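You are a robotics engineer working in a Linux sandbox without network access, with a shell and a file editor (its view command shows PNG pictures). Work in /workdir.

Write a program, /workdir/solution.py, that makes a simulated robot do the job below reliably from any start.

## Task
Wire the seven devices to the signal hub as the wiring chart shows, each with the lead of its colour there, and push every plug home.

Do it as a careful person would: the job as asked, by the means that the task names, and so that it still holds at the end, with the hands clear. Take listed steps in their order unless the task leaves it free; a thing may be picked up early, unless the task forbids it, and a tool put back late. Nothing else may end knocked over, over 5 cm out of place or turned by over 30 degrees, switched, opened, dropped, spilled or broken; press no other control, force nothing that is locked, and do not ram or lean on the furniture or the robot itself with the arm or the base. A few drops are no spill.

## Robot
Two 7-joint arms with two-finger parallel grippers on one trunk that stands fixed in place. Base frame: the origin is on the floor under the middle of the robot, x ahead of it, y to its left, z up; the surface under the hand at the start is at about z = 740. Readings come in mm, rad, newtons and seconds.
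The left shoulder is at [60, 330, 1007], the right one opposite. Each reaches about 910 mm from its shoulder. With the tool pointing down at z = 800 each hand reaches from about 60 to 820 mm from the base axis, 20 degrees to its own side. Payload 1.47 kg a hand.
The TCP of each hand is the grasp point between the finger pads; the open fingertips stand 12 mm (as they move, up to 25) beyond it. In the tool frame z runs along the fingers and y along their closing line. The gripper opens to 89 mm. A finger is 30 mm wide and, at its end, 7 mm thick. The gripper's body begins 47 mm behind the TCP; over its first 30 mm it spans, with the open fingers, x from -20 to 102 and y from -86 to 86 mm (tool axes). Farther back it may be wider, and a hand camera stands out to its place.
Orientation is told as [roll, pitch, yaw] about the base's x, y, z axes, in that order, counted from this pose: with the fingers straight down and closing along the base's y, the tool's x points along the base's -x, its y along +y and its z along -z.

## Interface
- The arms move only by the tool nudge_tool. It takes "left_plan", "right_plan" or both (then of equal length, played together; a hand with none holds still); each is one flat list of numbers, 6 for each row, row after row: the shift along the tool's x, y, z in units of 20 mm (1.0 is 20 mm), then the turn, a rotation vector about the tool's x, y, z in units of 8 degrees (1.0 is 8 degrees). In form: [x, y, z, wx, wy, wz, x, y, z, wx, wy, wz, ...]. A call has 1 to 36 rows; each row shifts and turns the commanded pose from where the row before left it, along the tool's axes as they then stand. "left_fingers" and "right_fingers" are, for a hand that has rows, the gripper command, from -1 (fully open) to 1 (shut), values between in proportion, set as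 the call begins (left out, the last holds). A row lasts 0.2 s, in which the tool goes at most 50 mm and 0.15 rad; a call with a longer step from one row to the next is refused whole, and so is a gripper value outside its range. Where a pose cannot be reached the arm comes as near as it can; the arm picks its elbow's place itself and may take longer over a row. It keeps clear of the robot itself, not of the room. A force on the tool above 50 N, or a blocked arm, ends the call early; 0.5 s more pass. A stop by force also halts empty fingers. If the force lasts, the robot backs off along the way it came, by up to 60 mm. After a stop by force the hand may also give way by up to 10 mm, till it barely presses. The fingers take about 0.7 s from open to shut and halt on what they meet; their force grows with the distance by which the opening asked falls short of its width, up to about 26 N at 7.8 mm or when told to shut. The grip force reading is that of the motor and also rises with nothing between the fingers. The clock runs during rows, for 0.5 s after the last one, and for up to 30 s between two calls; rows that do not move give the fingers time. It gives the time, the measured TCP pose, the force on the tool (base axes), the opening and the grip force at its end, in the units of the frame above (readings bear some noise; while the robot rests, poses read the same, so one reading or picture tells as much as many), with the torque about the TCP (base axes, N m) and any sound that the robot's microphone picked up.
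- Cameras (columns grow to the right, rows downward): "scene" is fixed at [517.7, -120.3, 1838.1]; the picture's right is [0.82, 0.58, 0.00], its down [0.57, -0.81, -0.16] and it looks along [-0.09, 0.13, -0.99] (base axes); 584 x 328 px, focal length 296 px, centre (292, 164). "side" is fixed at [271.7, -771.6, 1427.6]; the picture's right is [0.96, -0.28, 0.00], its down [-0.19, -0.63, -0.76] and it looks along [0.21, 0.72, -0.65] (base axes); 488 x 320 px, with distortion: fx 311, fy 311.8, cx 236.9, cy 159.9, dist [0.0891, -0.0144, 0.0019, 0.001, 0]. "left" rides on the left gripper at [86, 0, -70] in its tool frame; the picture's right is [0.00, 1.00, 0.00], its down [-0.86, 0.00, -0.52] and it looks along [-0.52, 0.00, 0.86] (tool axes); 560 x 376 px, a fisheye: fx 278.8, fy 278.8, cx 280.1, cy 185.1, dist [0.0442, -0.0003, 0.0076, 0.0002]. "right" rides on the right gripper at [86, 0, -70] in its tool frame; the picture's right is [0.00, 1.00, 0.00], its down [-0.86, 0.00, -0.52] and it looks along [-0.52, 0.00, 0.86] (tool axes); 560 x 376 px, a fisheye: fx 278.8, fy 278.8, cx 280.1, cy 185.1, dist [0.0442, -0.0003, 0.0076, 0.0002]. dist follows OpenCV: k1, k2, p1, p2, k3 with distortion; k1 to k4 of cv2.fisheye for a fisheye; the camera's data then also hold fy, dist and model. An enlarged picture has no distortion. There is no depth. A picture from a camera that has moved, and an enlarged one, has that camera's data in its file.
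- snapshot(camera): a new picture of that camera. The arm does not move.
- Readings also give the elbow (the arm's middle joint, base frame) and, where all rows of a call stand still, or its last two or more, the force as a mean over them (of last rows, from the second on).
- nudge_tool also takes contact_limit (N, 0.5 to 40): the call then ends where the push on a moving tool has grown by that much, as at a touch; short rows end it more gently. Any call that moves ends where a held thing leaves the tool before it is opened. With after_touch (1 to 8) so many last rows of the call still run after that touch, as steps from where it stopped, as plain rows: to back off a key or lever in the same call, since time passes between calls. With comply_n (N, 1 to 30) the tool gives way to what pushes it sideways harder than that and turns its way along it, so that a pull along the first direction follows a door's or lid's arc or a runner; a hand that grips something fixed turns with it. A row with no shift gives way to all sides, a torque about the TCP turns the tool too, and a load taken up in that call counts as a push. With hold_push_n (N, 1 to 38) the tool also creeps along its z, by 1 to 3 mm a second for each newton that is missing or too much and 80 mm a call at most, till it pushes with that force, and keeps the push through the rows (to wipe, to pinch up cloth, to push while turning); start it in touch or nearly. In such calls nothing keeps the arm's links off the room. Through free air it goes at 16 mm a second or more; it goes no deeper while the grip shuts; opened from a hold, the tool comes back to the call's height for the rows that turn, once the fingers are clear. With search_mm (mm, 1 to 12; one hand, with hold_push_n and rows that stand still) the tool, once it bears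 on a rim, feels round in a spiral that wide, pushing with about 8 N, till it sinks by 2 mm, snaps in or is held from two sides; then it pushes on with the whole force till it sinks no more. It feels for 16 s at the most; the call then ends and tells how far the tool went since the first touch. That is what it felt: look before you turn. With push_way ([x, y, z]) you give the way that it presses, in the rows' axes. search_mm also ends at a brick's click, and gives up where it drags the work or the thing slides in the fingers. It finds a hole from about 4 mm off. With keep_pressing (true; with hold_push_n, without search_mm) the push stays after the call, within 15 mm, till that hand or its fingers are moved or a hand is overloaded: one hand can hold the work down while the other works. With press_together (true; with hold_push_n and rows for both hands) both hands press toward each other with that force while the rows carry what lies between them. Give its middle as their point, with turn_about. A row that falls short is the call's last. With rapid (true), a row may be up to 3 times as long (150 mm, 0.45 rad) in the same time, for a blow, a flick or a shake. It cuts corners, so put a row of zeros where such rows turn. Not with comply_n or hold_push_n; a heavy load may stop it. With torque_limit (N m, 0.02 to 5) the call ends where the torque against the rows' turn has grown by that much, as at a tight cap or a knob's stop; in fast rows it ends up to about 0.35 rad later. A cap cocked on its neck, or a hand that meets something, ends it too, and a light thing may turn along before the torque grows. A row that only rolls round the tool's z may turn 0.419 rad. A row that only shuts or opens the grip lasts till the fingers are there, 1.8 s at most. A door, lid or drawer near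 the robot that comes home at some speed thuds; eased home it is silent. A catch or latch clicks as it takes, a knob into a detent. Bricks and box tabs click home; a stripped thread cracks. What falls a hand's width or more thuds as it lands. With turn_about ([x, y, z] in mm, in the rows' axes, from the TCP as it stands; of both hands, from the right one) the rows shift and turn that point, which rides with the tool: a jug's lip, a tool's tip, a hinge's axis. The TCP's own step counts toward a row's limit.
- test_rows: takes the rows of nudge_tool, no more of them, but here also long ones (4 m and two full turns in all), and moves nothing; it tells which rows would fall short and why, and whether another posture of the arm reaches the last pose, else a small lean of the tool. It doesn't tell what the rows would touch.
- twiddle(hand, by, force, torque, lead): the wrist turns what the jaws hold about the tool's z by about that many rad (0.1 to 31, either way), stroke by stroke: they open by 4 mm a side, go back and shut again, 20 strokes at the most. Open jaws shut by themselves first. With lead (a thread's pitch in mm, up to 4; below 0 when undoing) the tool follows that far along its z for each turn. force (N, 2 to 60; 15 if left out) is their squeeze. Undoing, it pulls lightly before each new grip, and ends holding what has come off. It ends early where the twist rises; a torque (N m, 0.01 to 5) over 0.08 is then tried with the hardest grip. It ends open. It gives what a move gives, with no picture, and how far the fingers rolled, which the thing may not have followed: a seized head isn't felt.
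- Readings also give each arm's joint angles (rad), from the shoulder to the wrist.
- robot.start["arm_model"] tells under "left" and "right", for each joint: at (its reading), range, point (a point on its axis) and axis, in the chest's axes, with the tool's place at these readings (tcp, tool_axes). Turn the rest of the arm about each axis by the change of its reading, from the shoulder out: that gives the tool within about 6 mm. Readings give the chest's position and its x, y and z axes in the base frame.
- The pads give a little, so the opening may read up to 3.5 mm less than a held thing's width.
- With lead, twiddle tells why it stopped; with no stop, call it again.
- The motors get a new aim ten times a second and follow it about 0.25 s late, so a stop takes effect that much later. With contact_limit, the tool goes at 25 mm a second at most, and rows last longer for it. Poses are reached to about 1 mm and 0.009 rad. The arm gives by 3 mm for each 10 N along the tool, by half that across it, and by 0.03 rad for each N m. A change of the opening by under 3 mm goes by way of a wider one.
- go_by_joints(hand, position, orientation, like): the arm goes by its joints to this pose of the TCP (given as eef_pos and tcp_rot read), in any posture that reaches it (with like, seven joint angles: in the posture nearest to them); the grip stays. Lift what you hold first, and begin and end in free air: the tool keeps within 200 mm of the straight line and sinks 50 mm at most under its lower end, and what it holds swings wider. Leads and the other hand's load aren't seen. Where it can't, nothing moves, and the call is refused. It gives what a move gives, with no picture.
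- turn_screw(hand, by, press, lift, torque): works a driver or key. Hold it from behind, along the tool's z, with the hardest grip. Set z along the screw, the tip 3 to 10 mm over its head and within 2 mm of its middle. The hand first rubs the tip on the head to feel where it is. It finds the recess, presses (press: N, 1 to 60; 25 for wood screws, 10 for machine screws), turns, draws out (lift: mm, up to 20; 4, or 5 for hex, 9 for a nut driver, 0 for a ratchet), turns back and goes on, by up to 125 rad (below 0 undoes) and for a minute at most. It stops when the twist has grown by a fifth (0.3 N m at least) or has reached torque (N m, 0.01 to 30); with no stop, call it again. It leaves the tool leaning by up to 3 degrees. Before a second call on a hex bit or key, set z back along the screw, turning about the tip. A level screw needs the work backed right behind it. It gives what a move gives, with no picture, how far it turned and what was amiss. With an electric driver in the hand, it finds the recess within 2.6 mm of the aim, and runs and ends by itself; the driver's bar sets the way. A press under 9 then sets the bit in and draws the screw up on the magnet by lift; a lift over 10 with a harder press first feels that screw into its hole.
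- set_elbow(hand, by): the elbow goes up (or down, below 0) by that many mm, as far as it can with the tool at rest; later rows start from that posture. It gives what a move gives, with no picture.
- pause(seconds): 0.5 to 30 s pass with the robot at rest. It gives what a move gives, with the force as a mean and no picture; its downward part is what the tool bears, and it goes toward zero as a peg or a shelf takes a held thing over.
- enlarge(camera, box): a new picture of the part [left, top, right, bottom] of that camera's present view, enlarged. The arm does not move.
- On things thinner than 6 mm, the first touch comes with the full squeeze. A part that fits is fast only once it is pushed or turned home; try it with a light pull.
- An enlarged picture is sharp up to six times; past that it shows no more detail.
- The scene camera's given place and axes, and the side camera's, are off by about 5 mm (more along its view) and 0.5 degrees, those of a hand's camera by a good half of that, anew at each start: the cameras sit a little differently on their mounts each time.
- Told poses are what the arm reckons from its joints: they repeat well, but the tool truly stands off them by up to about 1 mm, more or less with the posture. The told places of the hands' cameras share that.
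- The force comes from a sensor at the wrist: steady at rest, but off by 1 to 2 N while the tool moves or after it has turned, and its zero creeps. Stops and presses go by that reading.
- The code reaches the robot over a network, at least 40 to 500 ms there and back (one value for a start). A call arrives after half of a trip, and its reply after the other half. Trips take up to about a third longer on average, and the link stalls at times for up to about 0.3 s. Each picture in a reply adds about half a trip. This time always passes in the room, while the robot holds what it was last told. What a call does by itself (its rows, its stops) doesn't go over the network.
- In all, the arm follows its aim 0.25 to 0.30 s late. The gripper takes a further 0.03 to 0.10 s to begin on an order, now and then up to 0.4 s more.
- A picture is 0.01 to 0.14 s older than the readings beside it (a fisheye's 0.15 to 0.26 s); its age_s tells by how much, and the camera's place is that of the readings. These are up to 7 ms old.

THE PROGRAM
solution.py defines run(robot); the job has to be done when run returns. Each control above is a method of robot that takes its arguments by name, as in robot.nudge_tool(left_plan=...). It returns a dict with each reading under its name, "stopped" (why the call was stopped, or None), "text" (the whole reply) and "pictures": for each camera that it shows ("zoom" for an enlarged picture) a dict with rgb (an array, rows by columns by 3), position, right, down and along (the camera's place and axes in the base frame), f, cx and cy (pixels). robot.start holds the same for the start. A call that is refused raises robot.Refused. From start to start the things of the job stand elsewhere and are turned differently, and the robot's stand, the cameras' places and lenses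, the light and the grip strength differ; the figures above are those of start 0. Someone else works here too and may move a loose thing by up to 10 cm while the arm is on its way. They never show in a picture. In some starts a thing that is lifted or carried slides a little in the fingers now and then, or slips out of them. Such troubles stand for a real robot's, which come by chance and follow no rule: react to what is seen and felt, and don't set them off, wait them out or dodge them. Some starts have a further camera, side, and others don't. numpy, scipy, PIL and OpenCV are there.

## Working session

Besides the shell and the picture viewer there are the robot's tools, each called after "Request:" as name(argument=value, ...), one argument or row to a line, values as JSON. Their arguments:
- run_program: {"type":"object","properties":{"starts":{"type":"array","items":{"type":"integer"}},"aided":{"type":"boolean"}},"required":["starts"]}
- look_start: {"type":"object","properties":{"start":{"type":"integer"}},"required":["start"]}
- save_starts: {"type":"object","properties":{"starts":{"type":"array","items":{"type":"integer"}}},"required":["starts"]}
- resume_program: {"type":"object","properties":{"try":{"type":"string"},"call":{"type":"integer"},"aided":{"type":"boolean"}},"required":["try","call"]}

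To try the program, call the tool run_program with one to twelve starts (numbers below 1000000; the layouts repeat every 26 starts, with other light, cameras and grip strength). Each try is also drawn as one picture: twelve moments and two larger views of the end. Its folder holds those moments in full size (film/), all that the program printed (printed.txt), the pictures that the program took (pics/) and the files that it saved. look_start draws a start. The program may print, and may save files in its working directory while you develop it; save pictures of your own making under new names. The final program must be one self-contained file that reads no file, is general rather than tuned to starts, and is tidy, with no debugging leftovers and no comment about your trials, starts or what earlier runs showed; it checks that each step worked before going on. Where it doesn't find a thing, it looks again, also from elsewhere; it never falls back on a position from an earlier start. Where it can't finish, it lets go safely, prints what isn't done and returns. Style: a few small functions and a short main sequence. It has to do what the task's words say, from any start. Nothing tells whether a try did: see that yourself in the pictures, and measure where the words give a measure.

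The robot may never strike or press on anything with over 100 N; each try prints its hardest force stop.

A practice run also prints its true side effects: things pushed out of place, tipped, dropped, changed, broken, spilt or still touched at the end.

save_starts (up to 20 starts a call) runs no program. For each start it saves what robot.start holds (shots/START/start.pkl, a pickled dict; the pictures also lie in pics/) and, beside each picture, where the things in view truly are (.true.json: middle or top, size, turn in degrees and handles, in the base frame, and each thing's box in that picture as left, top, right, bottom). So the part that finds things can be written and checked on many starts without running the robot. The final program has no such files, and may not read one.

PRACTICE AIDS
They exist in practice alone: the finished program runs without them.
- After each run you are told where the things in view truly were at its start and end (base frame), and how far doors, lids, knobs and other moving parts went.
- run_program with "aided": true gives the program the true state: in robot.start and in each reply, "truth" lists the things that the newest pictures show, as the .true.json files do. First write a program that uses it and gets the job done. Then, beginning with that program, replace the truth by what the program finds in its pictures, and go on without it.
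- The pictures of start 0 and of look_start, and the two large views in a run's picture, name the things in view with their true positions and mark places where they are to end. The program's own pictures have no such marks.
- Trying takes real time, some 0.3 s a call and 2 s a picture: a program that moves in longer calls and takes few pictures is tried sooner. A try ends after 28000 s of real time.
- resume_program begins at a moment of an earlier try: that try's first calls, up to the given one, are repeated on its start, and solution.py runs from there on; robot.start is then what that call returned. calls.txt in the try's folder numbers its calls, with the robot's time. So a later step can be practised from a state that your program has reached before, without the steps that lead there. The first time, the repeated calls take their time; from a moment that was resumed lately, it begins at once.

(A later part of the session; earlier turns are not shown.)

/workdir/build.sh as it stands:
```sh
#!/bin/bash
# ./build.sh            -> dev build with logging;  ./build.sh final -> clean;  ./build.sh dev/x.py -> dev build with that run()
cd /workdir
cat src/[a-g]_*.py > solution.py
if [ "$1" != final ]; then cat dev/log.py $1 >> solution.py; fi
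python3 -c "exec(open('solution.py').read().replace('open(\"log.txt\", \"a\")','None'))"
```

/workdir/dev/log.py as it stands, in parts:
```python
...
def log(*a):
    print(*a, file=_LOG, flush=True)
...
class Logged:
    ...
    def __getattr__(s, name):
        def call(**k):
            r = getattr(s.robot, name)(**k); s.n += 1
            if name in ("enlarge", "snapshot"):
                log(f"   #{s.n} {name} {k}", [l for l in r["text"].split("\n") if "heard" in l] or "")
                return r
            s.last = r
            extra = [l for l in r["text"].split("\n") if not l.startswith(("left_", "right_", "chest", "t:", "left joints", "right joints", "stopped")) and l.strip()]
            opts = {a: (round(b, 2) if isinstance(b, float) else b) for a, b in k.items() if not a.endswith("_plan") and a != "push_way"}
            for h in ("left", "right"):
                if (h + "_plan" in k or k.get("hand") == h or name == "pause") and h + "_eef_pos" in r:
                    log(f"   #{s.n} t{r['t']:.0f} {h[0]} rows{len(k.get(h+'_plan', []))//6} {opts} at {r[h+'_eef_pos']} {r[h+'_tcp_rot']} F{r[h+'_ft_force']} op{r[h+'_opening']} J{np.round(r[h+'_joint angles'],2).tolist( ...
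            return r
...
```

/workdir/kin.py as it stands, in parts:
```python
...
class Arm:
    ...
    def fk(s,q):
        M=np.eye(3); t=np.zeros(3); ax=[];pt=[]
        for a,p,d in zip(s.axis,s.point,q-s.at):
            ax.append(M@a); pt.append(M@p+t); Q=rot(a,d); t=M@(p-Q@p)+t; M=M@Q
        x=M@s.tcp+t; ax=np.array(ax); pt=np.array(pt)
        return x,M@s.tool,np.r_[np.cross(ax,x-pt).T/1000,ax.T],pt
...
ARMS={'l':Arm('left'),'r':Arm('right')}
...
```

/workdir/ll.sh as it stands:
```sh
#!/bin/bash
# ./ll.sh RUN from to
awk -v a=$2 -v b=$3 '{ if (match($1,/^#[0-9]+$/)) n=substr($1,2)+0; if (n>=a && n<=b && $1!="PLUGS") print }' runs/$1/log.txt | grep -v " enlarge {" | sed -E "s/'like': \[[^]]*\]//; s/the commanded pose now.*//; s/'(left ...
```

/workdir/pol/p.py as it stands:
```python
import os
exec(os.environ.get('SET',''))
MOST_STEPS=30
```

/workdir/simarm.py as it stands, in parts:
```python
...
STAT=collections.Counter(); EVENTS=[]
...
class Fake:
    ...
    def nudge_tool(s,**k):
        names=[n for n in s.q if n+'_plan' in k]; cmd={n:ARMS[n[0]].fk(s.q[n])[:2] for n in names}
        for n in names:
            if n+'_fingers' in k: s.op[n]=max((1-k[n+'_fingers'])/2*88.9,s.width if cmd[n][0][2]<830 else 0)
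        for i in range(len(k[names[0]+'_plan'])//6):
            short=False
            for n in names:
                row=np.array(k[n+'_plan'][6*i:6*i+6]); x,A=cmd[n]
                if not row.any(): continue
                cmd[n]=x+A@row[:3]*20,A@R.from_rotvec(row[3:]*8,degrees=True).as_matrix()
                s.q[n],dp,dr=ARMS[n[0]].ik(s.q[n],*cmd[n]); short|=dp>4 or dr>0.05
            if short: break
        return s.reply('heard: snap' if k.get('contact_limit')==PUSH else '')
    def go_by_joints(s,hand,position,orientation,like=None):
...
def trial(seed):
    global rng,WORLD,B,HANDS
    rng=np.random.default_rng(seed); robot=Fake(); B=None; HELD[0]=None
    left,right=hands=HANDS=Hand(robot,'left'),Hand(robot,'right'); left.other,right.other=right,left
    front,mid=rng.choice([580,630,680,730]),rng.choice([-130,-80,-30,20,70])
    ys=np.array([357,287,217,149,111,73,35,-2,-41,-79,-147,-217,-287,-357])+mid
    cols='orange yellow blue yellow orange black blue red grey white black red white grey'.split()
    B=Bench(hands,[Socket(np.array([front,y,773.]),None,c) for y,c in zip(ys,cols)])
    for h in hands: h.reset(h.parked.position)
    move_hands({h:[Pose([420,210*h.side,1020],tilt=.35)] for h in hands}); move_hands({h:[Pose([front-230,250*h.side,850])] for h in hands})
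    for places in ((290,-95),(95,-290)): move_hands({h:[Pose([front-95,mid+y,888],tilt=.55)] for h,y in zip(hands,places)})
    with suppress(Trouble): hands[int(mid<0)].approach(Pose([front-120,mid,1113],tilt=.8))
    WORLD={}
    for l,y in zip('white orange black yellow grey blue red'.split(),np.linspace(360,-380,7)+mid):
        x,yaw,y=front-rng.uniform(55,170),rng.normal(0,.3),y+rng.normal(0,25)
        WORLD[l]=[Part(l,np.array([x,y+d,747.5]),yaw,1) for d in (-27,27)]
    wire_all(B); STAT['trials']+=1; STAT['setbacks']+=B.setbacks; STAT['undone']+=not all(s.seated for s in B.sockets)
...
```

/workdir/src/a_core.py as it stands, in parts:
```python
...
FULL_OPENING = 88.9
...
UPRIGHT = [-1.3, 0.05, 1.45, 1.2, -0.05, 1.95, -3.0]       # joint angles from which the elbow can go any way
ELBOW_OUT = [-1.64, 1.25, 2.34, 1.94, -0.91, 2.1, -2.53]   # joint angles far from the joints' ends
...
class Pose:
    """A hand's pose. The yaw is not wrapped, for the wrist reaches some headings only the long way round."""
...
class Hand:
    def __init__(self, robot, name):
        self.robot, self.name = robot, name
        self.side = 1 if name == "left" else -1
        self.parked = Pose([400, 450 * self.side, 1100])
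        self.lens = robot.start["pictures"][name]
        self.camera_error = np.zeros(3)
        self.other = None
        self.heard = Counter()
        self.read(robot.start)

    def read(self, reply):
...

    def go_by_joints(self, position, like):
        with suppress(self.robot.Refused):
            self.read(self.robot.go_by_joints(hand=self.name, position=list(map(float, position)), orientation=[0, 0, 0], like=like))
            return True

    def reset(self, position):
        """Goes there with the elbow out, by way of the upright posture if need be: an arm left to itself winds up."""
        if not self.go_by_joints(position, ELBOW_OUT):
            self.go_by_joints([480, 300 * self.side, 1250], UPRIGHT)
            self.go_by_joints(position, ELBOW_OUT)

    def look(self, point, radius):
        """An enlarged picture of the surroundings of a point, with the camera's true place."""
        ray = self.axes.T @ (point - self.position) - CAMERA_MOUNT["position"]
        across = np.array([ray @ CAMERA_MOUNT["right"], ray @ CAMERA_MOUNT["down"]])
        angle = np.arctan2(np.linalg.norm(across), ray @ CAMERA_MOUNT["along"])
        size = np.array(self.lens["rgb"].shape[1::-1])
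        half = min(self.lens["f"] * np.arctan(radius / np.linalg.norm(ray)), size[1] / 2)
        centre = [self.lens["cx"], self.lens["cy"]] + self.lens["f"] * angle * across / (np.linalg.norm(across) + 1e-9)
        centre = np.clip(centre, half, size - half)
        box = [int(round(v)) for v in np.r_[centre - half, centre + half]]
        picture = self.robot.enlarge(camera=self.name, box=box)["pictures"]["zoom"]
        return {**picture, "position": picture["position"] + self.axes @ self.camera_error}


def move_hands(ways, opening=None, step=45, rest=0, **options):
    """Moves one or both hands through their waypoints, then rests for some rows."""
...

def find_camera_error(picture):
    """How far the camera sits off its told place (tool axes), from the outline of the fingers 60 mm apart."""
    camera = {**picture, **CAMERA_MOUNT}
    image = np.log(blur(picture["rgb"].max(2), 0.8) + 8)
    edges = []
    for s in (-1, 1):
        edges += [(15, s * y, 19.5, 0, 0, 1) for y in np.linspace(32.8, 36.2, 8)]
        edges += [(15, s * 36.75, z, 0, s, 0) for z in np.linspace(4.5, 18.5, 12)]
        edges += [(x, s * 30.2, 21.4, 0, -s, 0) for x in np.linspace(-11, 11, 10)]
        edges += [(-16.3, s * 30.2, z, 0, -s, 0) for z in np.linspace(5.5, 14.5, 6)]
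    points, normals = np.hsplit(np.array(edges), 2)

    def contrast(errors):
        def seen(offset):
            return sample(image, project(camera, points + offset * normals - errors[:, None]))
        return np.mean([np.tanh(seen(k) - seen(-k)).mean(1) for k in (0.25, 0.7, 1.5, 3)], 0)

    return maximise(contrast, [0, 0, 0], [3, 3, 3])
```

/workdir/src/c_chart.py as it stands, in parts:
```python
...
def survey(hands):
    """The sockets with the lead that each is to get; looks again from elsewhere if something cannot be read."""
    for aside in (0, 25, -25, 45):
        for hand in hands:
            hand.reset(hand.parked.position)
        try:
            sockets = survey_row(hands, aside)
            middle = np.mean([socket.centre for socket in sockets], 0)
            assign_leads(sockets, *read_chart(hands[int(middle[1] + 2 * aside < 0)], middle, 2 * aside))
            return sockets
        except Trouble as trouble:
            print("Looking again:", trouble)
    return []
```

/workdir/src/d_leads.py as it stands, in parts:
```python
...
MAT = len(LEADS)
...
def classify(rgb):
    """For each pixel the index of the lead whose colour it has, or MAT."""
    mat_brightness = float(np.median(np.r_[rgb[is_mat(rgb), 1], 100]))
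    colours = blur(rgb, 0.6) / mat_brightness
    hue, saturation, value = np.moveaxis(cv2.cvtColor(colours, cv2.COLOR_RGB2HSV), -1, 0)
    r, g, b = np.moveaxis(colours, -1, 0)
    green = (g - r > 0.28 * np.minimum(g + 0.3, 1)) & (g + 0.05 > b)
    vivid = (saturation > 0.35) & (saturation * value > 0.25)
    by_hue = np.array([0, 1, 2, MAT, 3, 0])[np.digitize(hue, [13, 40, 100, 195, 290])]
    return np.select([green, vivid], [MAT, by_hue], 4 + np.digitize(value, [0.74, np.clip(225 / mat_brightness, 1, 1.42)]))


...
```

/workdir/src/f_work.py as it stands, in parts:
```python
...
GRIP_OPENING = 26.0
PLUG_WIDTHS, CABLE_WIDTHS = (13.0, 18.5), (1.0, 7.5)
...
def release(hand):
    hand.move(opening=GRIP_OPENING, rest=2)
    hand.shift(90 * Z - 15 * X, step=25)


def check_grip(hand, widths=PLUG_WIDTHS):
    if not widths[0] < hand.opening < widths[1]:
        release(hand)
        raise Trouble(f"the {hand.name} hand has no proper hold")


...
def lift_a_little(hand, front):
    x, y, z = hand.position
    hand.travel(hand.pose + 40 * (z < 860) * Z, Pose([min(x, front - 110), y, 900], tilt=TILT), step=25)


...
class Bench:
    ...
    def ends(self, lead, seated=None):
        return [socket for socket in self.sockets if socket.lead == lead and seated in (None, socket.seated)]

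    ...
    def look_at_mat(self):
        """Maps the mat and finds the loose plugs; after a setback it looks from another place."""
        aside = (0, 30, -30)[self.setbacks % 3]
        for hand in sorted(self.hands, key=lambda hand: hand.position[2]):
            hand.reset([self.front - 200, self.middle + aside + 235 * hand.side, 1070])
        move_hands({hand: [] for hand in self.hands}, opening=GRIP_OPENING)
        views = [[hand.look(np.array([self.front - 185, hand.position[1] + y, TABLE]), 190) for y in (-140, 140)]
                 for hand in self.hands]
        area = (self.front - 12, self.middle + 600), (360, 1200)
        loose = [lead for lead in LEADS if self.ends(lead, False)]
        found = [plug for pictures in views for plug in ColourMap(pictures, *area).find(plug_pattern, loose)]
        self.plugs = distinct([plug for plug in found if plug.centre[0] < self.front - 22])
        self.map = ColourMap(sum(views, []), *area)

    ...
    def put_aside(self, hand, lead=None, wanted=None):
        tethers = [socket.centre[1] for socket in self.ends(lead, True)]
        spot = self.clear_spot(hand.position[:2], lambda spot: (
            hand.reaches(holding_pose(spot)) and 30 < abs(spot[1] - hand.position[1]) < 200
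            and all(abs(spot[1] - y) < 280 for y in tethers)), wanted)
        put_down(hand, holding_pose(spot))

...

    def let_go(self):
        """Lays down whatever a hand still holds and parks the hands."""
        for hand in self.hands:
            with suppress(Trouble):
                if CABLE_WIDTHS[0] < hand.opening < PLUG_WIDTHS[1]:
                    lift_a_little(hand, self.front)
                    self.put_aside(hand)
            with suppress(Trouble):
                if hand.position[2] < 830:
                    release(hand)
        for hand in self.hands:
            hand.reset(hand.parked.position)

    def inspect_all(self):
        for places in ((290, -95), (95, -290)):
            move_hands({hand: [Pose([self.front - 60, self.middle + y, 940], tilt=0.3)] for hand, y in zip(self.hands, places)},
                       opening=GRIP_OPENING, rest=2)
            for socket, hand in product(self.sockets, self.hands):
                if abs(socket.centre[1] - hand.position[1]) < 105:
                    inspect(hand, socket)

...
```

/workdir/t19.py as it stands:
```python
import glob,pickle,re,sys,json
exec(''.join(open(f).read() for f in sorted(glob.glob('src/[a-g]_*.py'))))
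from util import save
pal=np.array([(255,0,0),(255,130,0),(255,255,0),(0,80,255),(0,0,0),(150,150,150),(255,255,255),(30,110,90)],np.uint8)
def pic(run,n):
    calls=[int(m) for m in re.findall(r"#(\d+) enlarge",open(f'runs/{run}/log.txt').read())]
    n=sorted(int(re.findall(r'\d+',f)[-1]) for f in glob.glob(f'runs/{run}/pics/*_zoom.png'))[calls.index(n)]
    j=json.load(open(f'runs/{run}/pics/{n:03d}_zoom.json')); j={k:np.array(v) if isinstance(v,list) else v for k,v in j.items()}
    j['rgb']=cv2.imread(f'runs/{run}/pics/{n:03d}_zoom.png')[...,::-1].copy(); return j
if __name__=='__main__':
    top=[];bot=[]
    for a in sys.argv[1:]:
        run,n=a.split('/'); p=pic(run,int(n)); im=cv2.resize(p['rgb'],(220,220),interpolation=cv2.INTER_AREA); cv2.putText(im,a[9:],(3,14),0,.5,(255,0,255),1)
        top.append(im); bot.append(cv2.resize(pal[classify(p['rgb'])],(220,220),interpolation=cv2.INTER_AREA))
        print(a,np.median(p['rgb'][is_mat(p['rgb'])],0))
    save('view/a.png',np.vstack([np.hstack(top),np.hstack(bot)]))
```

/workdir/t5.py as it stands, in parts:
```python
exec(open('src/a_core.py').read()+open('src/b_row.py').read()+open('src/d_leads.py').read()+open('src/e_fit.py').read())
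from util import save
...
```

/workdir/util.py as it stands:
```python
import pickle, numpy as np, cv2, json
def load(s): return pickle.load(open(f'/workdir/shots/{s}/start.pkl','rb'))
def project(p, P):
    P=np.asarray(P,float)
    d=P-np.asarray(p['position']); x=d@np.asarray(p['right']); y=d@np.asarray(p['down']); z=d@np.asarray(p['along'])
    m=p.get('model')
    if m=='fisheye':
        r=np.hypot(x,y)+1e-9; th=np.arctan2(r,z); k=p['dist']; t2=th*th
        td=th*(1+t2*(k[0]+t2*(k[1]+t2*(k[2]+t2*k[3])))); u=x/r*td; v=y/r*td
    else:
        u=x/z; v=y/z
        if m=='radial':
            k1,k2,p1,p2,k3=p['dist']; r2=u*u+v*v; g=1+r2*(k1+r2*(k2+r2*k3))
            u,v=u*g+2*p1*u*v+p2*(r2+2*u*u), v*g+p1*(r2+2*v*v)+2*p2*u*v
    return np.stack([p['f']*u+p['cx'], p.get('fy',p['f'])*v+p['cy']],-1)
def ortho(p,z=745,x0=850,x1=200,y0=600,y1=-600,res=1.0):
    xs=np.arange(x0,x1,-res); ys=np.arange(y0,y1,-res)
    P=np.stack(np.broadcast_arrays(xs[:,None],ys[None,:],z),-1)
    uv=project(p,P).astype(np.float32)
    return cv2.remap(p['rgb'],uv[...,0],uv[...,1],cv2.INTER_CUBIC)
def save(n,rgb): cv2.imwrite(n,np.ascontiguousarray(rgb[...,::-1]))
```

```bash
cd /workdir && ./ll.sh 023_start37 335 338 220; ./ll.sh 023_start41 209 212 220;  ./ll.sh 023_start41 229 232 220; echo; ./ll.sh 023_start37 45 49 200; echo; ./ll.sh 023_start38 281 297 200; echo; ./ll.sh 023_start41 410 432 200; grep -n -B3 -A1 "^hover \[58[0-9]. 37" runs/023_start37/log.txt | grep enlarge
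```

```text
   #335 t710 l rows9 {'contact_limit': 4} at [586.5, -153.0, 769.5] [0.003, -0.194, 0.293] F[-0.1, 0.1, -0.2] op25.9 J[1.01, 1.09, -0.4, 1.03, 0.22, 0.98, -2.13]  
   #336 t712 l rows2 {f: 1.0} at [586.8, -152.7, 769.7] [0.003, -0.194, 0.293] F[0.7, 0.4, -0.1] op14.7 J[1.01, 1.09, -0.4, 1.03, 0.22, 0.98, -2.13]  
GOT 14.7 
   #337 t718 l rows14 {'contact_limit': 5.0} at [578.5, -152.5, 902.2] [-0.004, -0.311, 0.194] F[1.9, -0.7, -2.6] op14.7 J[1.11, 0.83, -0.48, 1.16, 0.1, 1.03, -2.19] stopped in row 7 (left hand): the force on the tool ch
DOWN [ 587. -153.] from z 902
   #338 t720 l rows6 {} at [585.9, -153.0, 792.3] [0.005, -0.182, 0.29] F[0.0, 0.0, 0.2] op14.7 J[0.99, 1.05, -0.38, 1.02, 0.19, 1.03, -2.13]  
   #209 t393 r rows9 {'contact_limit': 4} at [441.7, -351.6, 769.6] [0.002, -0.188, 0.403] F[0.2, 0.6, -0.2] op26.0 J[1.44, -1.03, -1.69, 2.58, -1.44, 0.89, -2.71]  
   #210 t394 r rows2 {f: 1.0} at [441.7, -351.7, 769.6] [0.002, -0.188, 0.403] F[0.0, 0.3, -0.2] op14.8 J[1.44, -1.03, -1.69, 2.58, -1.44, 0.89, -2.71]  
GOT 14.8 
   #211 t400 r rows14 {'contact_limit': 4.5} at [432.4, -352.4, 901.8] [0.0, -0.305, 0.264] F[2.1, -0.6, -2.3] op14.8 J[1.12, -1.1, -1.18, 2.65, -1.14, 1.05, -2.7] stopped in row 7 (right hand): the force on the tool cha
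DOWN [ 442. -352.] from z 902
   #212 t402 r rows6 {} at [439.9, -351.5, 792.0] [0.005, -0.18, 0.403] F[0.0, -0.3, -0.4] op14.8 J[1.4, -1.01, -1.6, 2.58, -1.35, 0.92, -2.75]  
   #229 t436 r rows9 {'contact_limit': 4} at [462.6, -398.6, 771.2] [0.0, -0.18, 0.288] F[0.3, -0.3, 1.1] op26.0 J[1.53, -0.65, -1.86, 2.52, -1.13, 0.55, -2.85] stopped in row 9 (right hand): the force on the tool change
   #230 t438 r rows2 {f: 1.0} at [462.7, -398.6, 771.3] [-0.002, -0.18, 0.288] F[1.5, -1.5, 0.5] op14.8 J[1.53, -0.64, -1.86, 2.52, -1.13, 0.55, -2.85]  
GOT 14.8 
   #231 t444 r rows14 {'contact_limit': 5.0} at [443.7, -399.1, 912.0] [0.002, -0.311, 0.171] F[2.6, 0.0, -2.9] op14.8 J[0.9, -0.82, -1.12, 2.62, -0.9, 0.82, -2.88] stopped in row 8 (right hand): the force on the tool ch
DOWN [ 463. -399.] from z 912
   #232 t446 r rows6 {} at [461.7, -398.5, 794.3] [-0.002, -0.182, 0.285] F[-0.1, 0.4, 0.3] op14.8 J[1.41, -0.68, -1.72, 2.52, -1.1, 0.64, -2.87]  

   #45 t94 l rows3 {} at [581.2, 373.9, 795.2] [0.002, -0.196, 0.522] F[-0.4, 0.5, 0.1] op25.9 J[1.97, -0.84, -1.92, 2.1, -1.23, 0.91, -1.88]  
   #46 t97 l rows9 {'contact_limit': 4} at [582.1, 374.2, 777.4] [0.003, -0.196, 0.522] F[-0.4, -0.3, 0.8] op25.9 J[2.0, -0.87, -1.96, 2.09, -1.27, 0.9, -1.85] stopped in row 9 (left hand): the force 
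   #47 t99 l rows2 {f: 1.0} at [583.6, 371.4, 783.2] [-0.004, -0.197, 0.519] F[-1.0, -1.3, 9.3] op0.0 J[1.99, -0.87, -1.95, 2.09, -1.26, 0.9, -1.86]  
   #48 t101 l rows2 {f: 0.42} at [583.7, 371.2, 782.7] [-0.004, -0.197, 0.519] F[-0.3, -0.2, -0.3] op25.9 J[1.99, -0.87, -1.95, 2.09, -1.26, 0.9, -1.86]  
   #49 t102 l rows4 {} at [566.8, 374.6, 867.2] [-0.004, -0.199, 0.52] F[0.1, -0.1, 0.0] op25.9 J[1.79, -0.75, -1.69, 2.14, -1.07, 1.0, -1.97]  
TROUBLE the left hand has no proper hold

   #281 t532 r rows9 {'contact_limit': 4} at [496.3, -422.3, 778.4] [0.0, -0.004, 1.492] F[0.4, 0.6, 0.9] op25.7 J[0.9, 0.58, -1.1, 2.28, 0.8, 0.75, 0.87] stopped in row 9 (right hand): the force on t
   #282 t533 r rows2 {f: 1.0} at [496.0, -423.4, 778.2] [0.0, -0.004, 1.492] F[0.0, 0.4, 1.0] op17.9 J[0.89, 0.57, -1.1, 2.28, 0.8, 0.75, 0.87]  
GOT 17.9 -275
   #283 t546 r rows36 {'contact_limit': 5.5} at [496.3, -422.4, 1062.3] [-0.002, -0.489, -0.136] F[-0.2, -0.2, -0.3] op17.9 J[0.99, -0.89, -0.9, 2.32, -0.92, 1.07, -2.55]  
   #284 t546 r rows1 {'contact_limit': 5.5} at [496.2, -422.6, 1069.7] [0.005, -0.497, -0.007] F[0.0, 0.6, -0.3] op17.9 J[1.03, -0.96, -0.92, 2.3, -0.92, 1.1, -2.69]  
   #285 t549 r rows12 {} at [484.9, -422.3, 1320.0] [-0.009, -1.005, 0.009] F[-0.1, -0.2, -0.8] op17.9 J[1.0, -1.02, -0.59, 2.04, -0.96, 1.06, -2.7]  
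LAND [ 465. -370.]
   #286 t552 r rows8 {} at [525.1, -370.0, 1319.6] [-0.002, -0.995, 0.001] F[0.0, 0.0, -0.5] op17.9 J[1.06, -0.86, -0.62, 1.98, -0.95, 0.99, -2.6]  
   #287 t556 r rows18 {} at [425.3, -340.9, 1000.3] [0.0, -0.403, 0.0] F[-0.1, 0.0, -0.2] op17.9 J[0.93, -1.0, -0.77, 2.61, -0.88, 1.08, -2.5]  
   #288 t559 r rows11 {} at [588.8, -168.3, 895.2] [0.004, -0.169, 0.0] F[0.2, 0.1, 0.1] op17.9 J[2.45, -0.51, -2.02, 1.96, -0.68, 0.89, -2.38]  
   #289 t561 r rows7 {} at [619.2, -170.9, 791.1] [0.0, -0.171, 0.0] F[0.0, 0.0, -0.5] op17.9 J[2.66, -0.74, -2.28, 1.88, -0.9, 0.76, -2.27]  
aim [-3.4 -0.7 -4.9] [-2.7 -2.2] 0.5
   #291 t563 r rows5 {} at [643.2, -168.3, 800.7] [-0.005, -0.209, 0.001] F[0.3, 0.1, -0.5] op17.9 J[2.69, -0.76, -2.28, 1.81, -0.93, 0.77, -2.27]  
   #292 t565 r rows12 {'contact_limit': 3} at [648.3, -167.7, 797.3] [-0.005, -0.209, 0.001] F[-0.2, -0.2, -0.2] op0.0 J[2.7, -0.78, -2.29, 1.78, -0.94, 0.78, -2.27] stopped in row 6 (right hand): the
   #293 t568 r rows10 {'contact_limit': 19.0} at [659.5, -167.6, 797.7] [-0.005, -0.204, 0.003] F[-1.2, 0.4, 0.0] op0.0 J[2.71, -0.82, -2.29, 1.73, -0.94, 0.81, -2.29] stopped in row 10 (right hand): 
   #294 t569 r rows4 {} at [639.9, -167.2, 797.9] [-0.004, -0.209, 0.003] F[-0.3, 0.3, 0.2] op0.0 J[2.68, -0.78, -2.26, 1.82, -0.95, 0.78, -2.25]  
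   #295 t570 r rows3 {} at [619.0, -169.8, 792.4] [0.002, -0.171, 0.002] F[-0.1, 0.3, 0.2] op0.0 J[2.63, -0.76, -2.24, 1.88, -0.93, 0.78, -2.25]  
   #296 t571 r rows2 {f: 0.42} at [618.9, -170.0, 791.2] [0.002, -0.171, 0.002] F[0.3, 0.3, 0.5] op26.1 J[2.63, -0.76, -2.24, 1.88, -0.94, 0.78, -2.25]  
   #297 t573 r rows4 {} at [603.7, -170.3, 881.1] [0.002, -0.171, 0.002] F[-0.3, 0.0, 0.2] op26.1 J[2.5, -0.57, -2.07, 1.91, -0.73, 0.89, -2.36]  
TROUBLE the right hand has no proper hold

   #410 t830 r rows9 {'contact_limit': 4} at [454.3, -249.6, 773.4] [-0.002, 0.057, 1.554] F[0.2, -0.4, 1.4] op25.6 J[0.42, 0.17, -0.2, 2.49, -0.04, 0.5, 1.86]  
   #411 t831 r rows2 {f: 1.0} at [453.4, -249.4, 773.5] [-0.002, 0.057, 1.554] F[0.6, -0.1, 0.4] op17.9 J[0.42, 0.17, -0.2, 2.49, -0.05, 0.5, 1.86]  
GOT 17.9 -271
   #412 t844 r rows36 {'contact_limit': 7.0} at [415.6, -250.0, 1061.7] [0.005, -0.481, -0.134] F[0.4, -0.5, -1.0] op17.9 J[0.86, -0.82, -0.39, 2.52, -0.66, 1.07, -2.25]  
   #413 t844 r rows1 {'contact_limit': 7.0} at [414.8, -250.4, 1069.4] [0.003, -0.496, -0.005] F[-0.3, -0.2, -0.2] op17.9 J[0.89, -0.87, -0.43, 2.53, -0.66, 1.06, -2.38]  
   #414 t847 r rows12 {} at [382.6, -250.0, 1320.3] [-0.005, -0.998, 0.007] F[-0.1, 0.2, -0.6] op17.9 J[0.85, -0.98, -0.12, 2.18, -0.77, 1.17, -2.39]  
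LAND [ 363. -239.]
   #415 t849 r rows7 {} at [423.3, -239.5, 1319.5] [0.007, -1.007, -0.004] F[-0.4, -0.1, -0.2] op17.9 J[0.85, -0.87, -0.18, 2.14, -0.8, 1.07, -2.37]  
   #416 t854 r rows18 {} at [321.7, -208.9, 1000.8] [-0.002, -0.396, -0.002] F[-0.6, -0.3, -0.1] op17.9 J[0.9, -1.02, -0.24, 2.78, -0.53, 1.12, -2.22]  
   #417 t856 r rows9 {} at [488.3, -131.1, 895.2] [0.003, -0.171, 0.003] F[-0.6, -0.4, -0.2] op17.9 J[1.1, 0.0, -0.64, 2.3, -0.11, 0.68, -2.61]  
   #418 t858 r rows7 {} at [516.0, -132.4, 792.0] [0.0, -0.168, -0.003] F[-0.4, -0.2, -0.3] op17.9 J[0.99, 0.35, -0.55, 2.27, 0.24, 0.43, -2.87]  
aim [-5.9  0.6  2.7] [-0.5 -4.3] 0.53
   #420 t860 r rows5 {} at [543.9, -131.8, 796.3] [0.002, -0.243, -0.005] F[-0.7, -0.3, -0.2] op17.9 J[0.94, 0.38, -0.51, 2.24, 0.21, 0.36, -2.85]  
   #421 t863 r rows12 {'contact_limit': 3} at [553.4, -132.7, 791.5] [0.002, -0.243, -0.005] F[0.6, 0.1, 0.1] op17.6 J[0.87, 0.41, -0.46, 2.21, 0.2, 0.35, -2.85] stopped in row 9 (right hand): the for
   #422 t865 r rows10 {'contact_limit': 19.0} at [559.7, -132.4, 791.7] [-0.007, -0.236, 0.002] F[-1.5, -0.3, 0.3] op17.6 J[0.8, 0.41, -0.4, 2.18, 0.14, 0.37, -2.81] stopped in row 8 (right hand): the
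   #423 t882 r rows2 {'hold_push_n': 17.0, 'search_mm': 5} at [560.4, -132.2, 793.3] [-0.007, -0.208, 0.002] F[-12.7, -2.3, 0.9] op17.6 J[0.74, 0.41, -0.34, 2.15, 0.1, 0.42, -2.79]  ['the right tool w
   #424 t884 r rows4 {} at [546.7, -131.3, 795.7] [-0.002, -0.227, 0.0] F[0.2, -0.2, -0.3] op17.6 J[0.77, 0.37, -0.36, 2.22, 0.07, 0.37, -2.76]  
   #425 t885 r rows4 {} at [516.8, -131.3, 792.2] [0.0, -0.171, 0.0] F[-0.3, -0.2, 0.3] op17.6 J[0.77, 0.32, -0.34, 2.28, 0.07, 0.41, -2.75]  
aim [-5.9  0.4  2.4] [-0.1 -5.3] 0.53
   #427 t887 r rows5 {} at [543.0, -132.4, 796.4] [0.0, -0.265, 0.0] F[0.1, 0.4, 0.0] op17.6 J[0.78, 0.35, -0.37, 2.27, 0.02, 0.31, -2.71]  
   #428 t890 r rows12 {'contact_limit': 3} at [552.7, -132.7, 791.8] [0.002, -0.265, -0.002] F[0.0, -0.3, 0.0] op17.6 J[0.76, 0.38, -0.35, 2.23, 0.04, 0.31, -2.73] stopped in row 9 (right hand): the f
   #429 t892 r rows10 {'contact_limit': 19.0} at [559.5, -132.7, 792.1] [-0.002, -0.257, 0.0] F[-1.1, -0.2, 1.0] op17.6 J[0.73, 0.39, -0.33, 2.2, 0.05, 0.34, -2.74] stopped in row 8 (right hand): the 
   #430 t909 r rows2 {'hold_push_n': 17.0, 'search_mm': 5} at [561.6, -132.5, 794.4] [-0.005, -0.167, 0.0] F[-0.6, 0.4, 0.0] op17.6 J[0.64, 0.41, -0.25, 2.11, 0.05, 0.48, -2.77] stopped in row 2 (righ
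   #431 t910 r rows4 {} at [541.7, -132.3, 793.7] [-0.005, -0.167, -0.002] F[0.1, -0.2, 0.1] op17.6 J[0.66, 0.36, -0.25, 2.18, 0.03, 0.45, -2.74]  
TROUBLE the red plug does not go in
   #432 t912 r rows6 {} at [472.8, -132.8, 900.1] [-0.003, -0.171, 0.0] F[-0.2, 0.5, -0.1] op17.6 J[0.72, -0.05, -0.25, 2.35, -0.15, 0.7, -2.56]  
DOWN [403. -89.] from z 900
70-   #44 enlarge {'camera': 'left', 'box': [188, 80, 372, 264]} 
```

```bash
cd /workdir && python3 - <<'E'
def sub(f,a,b):
    s=open(f).read(); assert s.count(a)>=1,(f,a); open(f,'w').write(s.replace(a,b))
f='src/a_core.py'
s=open(f).read()
a=s.index('    def go_by_joints(self'); b=s.index('    def look(self')
s=s[:a]+'''    def take_posture(self, position, joints):
        """Goes there by the joints, pointing down; tells whether that was possible."""
        try:
            self.read(self.robot.go_by_joints(hand=self.name, position=position.tolist(), orientation=[0, 0, 0], like=joints))
        except self.robot.Refused:
            return False
        return True

'''+s[b:]
s=s.replace('''        self.parked = Pose([400, 450 * self.side, 1100])
''','''        self.parked, self.upright = Pose([400, 450 * self.side, 1100]), Pose([480, 300 * self.side, 1250])
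''')
s=s.replace('''def find_camera_error(''','''def settle(poses, **options):
    """Moves the hands to poses that point down and puts the elbows out, for an arm left to itself winds up to its joints' ends."""
    with suppress(Trouble):
        move_hands({hand: [pose] for hand, pose in poses.items()}, **options)
    for hand, pose in poses.items():
        if not hand.take_posture(pose.position, ELBOW_OUT):
            hand.take_posture(hand.upright.position, UPRIGHT)
            hand.take_posture(pose.position, ELBOW_OUT)


def park(hands, **options):
    settle({hand: hand.parked for hand in hands}, **options)


def find_camera_error(''')
open(f,'w').write(s)
sub('src/c_chart.py','''        for hand in hands:
            hand.reset(hand.parked.position)
''','''        park(hands)
''')
f='src/d_leads.py'
sub(f,'''    return np.select([green, vivid], [MAT, by_hue], 4 + np.digitize(value, [0.74, np.clip(225 / mat_brightness, 1, 1.42)]))''',
'''    white = np.clip(min(235, 4.7 * mat_brightness ** 0.75) / mat_brightness, 1, 2)
    return np.select([green, vivid], [MAT, by_hue], 4 + np.digitize(g, [0.72, white]))''')
f='src/f_work.py'
sub(f,'''        for hand in sorted(self.hands, key=lambda hand: hand.position[2]):
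            hand.reset([self.front - 200, self.middle + aside + 235 * hand.side, 1070])
        move_hands({hand: [] for hand in self.hands}, opening=GRIP_OPENING)
''','''        settle({hand: Pose([self.front - 200, self.middle + aside + 235 * hand.side, 1070]) for hand in self.hands},
               opening=GRIP_OPENING)
''')
s=open(f).read()
a=s.index('    def let_go(self'); b=s.index('    def inspect_all(self')
s=s[:a]+'''    def let_go(self):
        """Lays down whatever a hand still holds and parks the hands; tries once more from there if need be."""
        for _ in range(2):
            for hand in self.hands:
                with suppress(Trouble):
                    if is_holding(hand):
                        lift_a_little(hand, self.front)
                        self.put_aside(hand)
                with suppress(Trouble):
                    if hand.position[2] < 830:
                        release(hand)
            park(self.hands)
            if not any(map(is_holding, self.hands)):
                return

'''+s[b:]
s=s.replace('''def check_grip(hand''','''def is_holding(hand):
    return CABLE_WIDTHS[0] < hand.opening < PLUG_WIDTHS[1]


def check_grip(hand''')
open(f,'w').write(s)
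sub('src/g_main.py','''    with suppress(Trouble):
        move_hands({hand: [hand.parked] for hand in hands}, opening=FULL_OPENING)
''','''    park(hands, opening=FULL_OPENING)
''')
s=open('simarm.py').read()
s=s.replace("    for h in hands: h.reset(h.parked.position)\n","    park(hands)\n")
s=s.replace("            if short: break\n","""                if s.q[n][1]<STAT.setdefault('j2',9) and STAT['joints']>8 and B and B.map: STAT['j2']=round(s.q[n][1],2)
                e=ARMS[n[0]].fk(s.q[n])[3][3]; STAT['elbow z']=min(STAT.get('elbow z',2000),round(e[2])); STAT['elbow y']=max(STAT['elbow y'],round(abs(e[1])))
            if short: break
""")
open('simarm.py','w').write(s)
s=open('dev/log.py').read()
s=s.replace('''            r = getattr(s.robot, name)(**k); s.n += 1
''','''            try: r = getattr(s.robot, name)(**k)
            except s.Refused as e: log("NOTE refused", name, k.get("hand"), str(e)[:200]); raise
            s.n += 1
''').replace('and a != "push_way"','and a not in ("push_way", "like", "orientation", "position")')
open('dev/log.py','w').write(s)
E
export OMP_NUM_THREADS=1 OPENBLAS_NUM_THREADS=1
python3 simarm.py 0 60 pol/p.py > /tmp/a.txt & SET="ELBOW_OUT=[-1.45,1.45,2.35,1.9,-1.05,2.25,-2.35]" python3 simarm.py 0 60 pol/p.py > /tmp/b.txt; wait; cat /tmp/a.txt /tmp/b.txt
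```

```text
{'j2': np.float64(-1.2), 'elbow z': 922, 'elbow y': 628, 'joints': 2170, 'refused': 121, 'trials': 60, 'setbacks': 2, 'undone': 0, 'hover': 2}
hover r 730.0 [ 616. -577.  834.] 0.13 [-1.34  1.82  1.95  1.66 -1.8   1.8  -3.05] [-1.54  1.11  2.26  1.95 -0.84  1.95 -2.42]
hover l 680.0 [623.  -3. 809.] -0.99 [-0.27  1.55  1.65  1.35 -1.52  1.54 -3.05] [-1.65  1.24  2.33  1.94 -0.9   2.08 -2.54]
{'j2': np.float64(-1.06), 'elbow z': 884, 'elbow y': 628, 'joints': 2176, 'refused': 124, 'trials': 60, 'setbacks': 2, 'undone': 0, 'hover': 2}
hover r 730.0 [ 625. -565.  844.] 0.18 [-1.39  1.55  1.72  1.66 -1.56  1.55 -3.05] [-1.32  1.33  2.35  1.91 -0.99  2.17 -2.27]
hover l 680.0 [620.  -5. 808.] -1.0 [-0.27  1.57  1.67  1.35 -1.54  1.56 -3.05] [-1.45  1.42  2.44  1.91 -1.03  2.29 -2.4 ]
```

```bash
cd /workdir && python3 t19.py 023_start36/{228,239} 023_start38/{22,33} 023_start39/227 019_start35/{285,182} >/dev/null; ./build.sh
```

```text
(no output)
```

View /workdir/view/a.png

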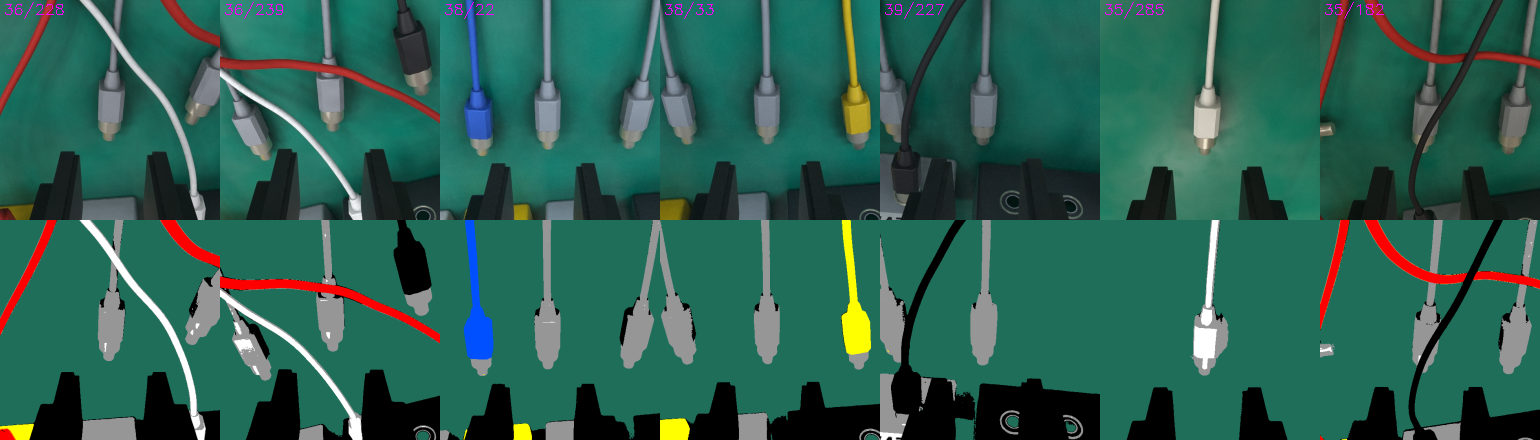

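```bash
cd /workdir && ls && wc -l src/*.py solution.py && cat build.sh && cat lg.sh ll.sh
```

```text
base.py
build.sh
cal.py
cal2.py
cmp.py
delta.npy
dev
fits.py
greys.pkl
homes.py
hoverposes.pkl
kin.py
labs.py
lg.sh
ll.sh
maps.py
margins.py
mont.py
newfit.py
newfit2.py
old
pics
pics.py
pol
pushes.py
ring.py
ring2.py
runs
shots
simarm.py
solution.py
src
start0
sv.py
t1.py
t10.py
t11.py
t12.py
t13.py
t14.py
t15.py
t16.py
t17.py
t18.py
t19.py
t2.py
t20.py
t21.py
t22.py
t3.py
t4.py
t5.py
t6.py
t7.py
t8.py
t9.py
truth.py
util.py
view
   253 src/a_core.py
    91 src/b_row.py
    92 src/c_chart.py
   112 src/d_leads.py
   128 src/e_fit.py
   350 src/f_work.py
    29 src/g_main.py
  1136 solution.py
  2191 total
#!/bin/bash
# ./build.sh            -> dev build with logging;  ./build.sh final -> clean;  ./build.sh dev/x.py -> dev build with that run()
cd /workdir
cat src/[a-g]_*.py > solution.py
if [ "$1" != final ]; then cat dev/log.py $1 >> solution.py; fi
python3 -c "exec(open('solution.py').read().replace('open(\"log.txt\", \"a\")','None'))"
#!/bin/bash
grep -E "^(STEP|PICK|GOT|UNPLUG|DOWN|IN |close|hover|aim|home|HOME|LAND|TROUBLE|NOTE)|heard: (pop|thud)|left the|File|Error" runs/$1/log.txt | sed -E 's/^ +#([0-9]+) .*(heard: [a-z, ]*).*/#\1 \2/; s/  +/ /g; s/\[ /[/g; s/\. / /g; s/\.\]/]/g; s/ \]/]/g; s/PICK_PLUG //' | cut -c1-${2:-150} | tr '\n' '|' | sed 's/|STEP/\n/g; s/ call /#/g'; echo
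#!/bin/bash
# ./ll.sh RUN from to
awk -v a=$2 -v b=$3 '{ if (match($1,/^#[0-9]+$/)) n=substr($1,2)+0; if (n>=a && n<=b && $1!="PLUGS") print }' runs/$1/log.txt | grep -v " enlarge {" | sed -E "s/'like': \[[^]]*\]//; s/the commanded pose now.*//; s/'(left|right)_fingers'/f/g" | cut -c1-${4:-260}
```

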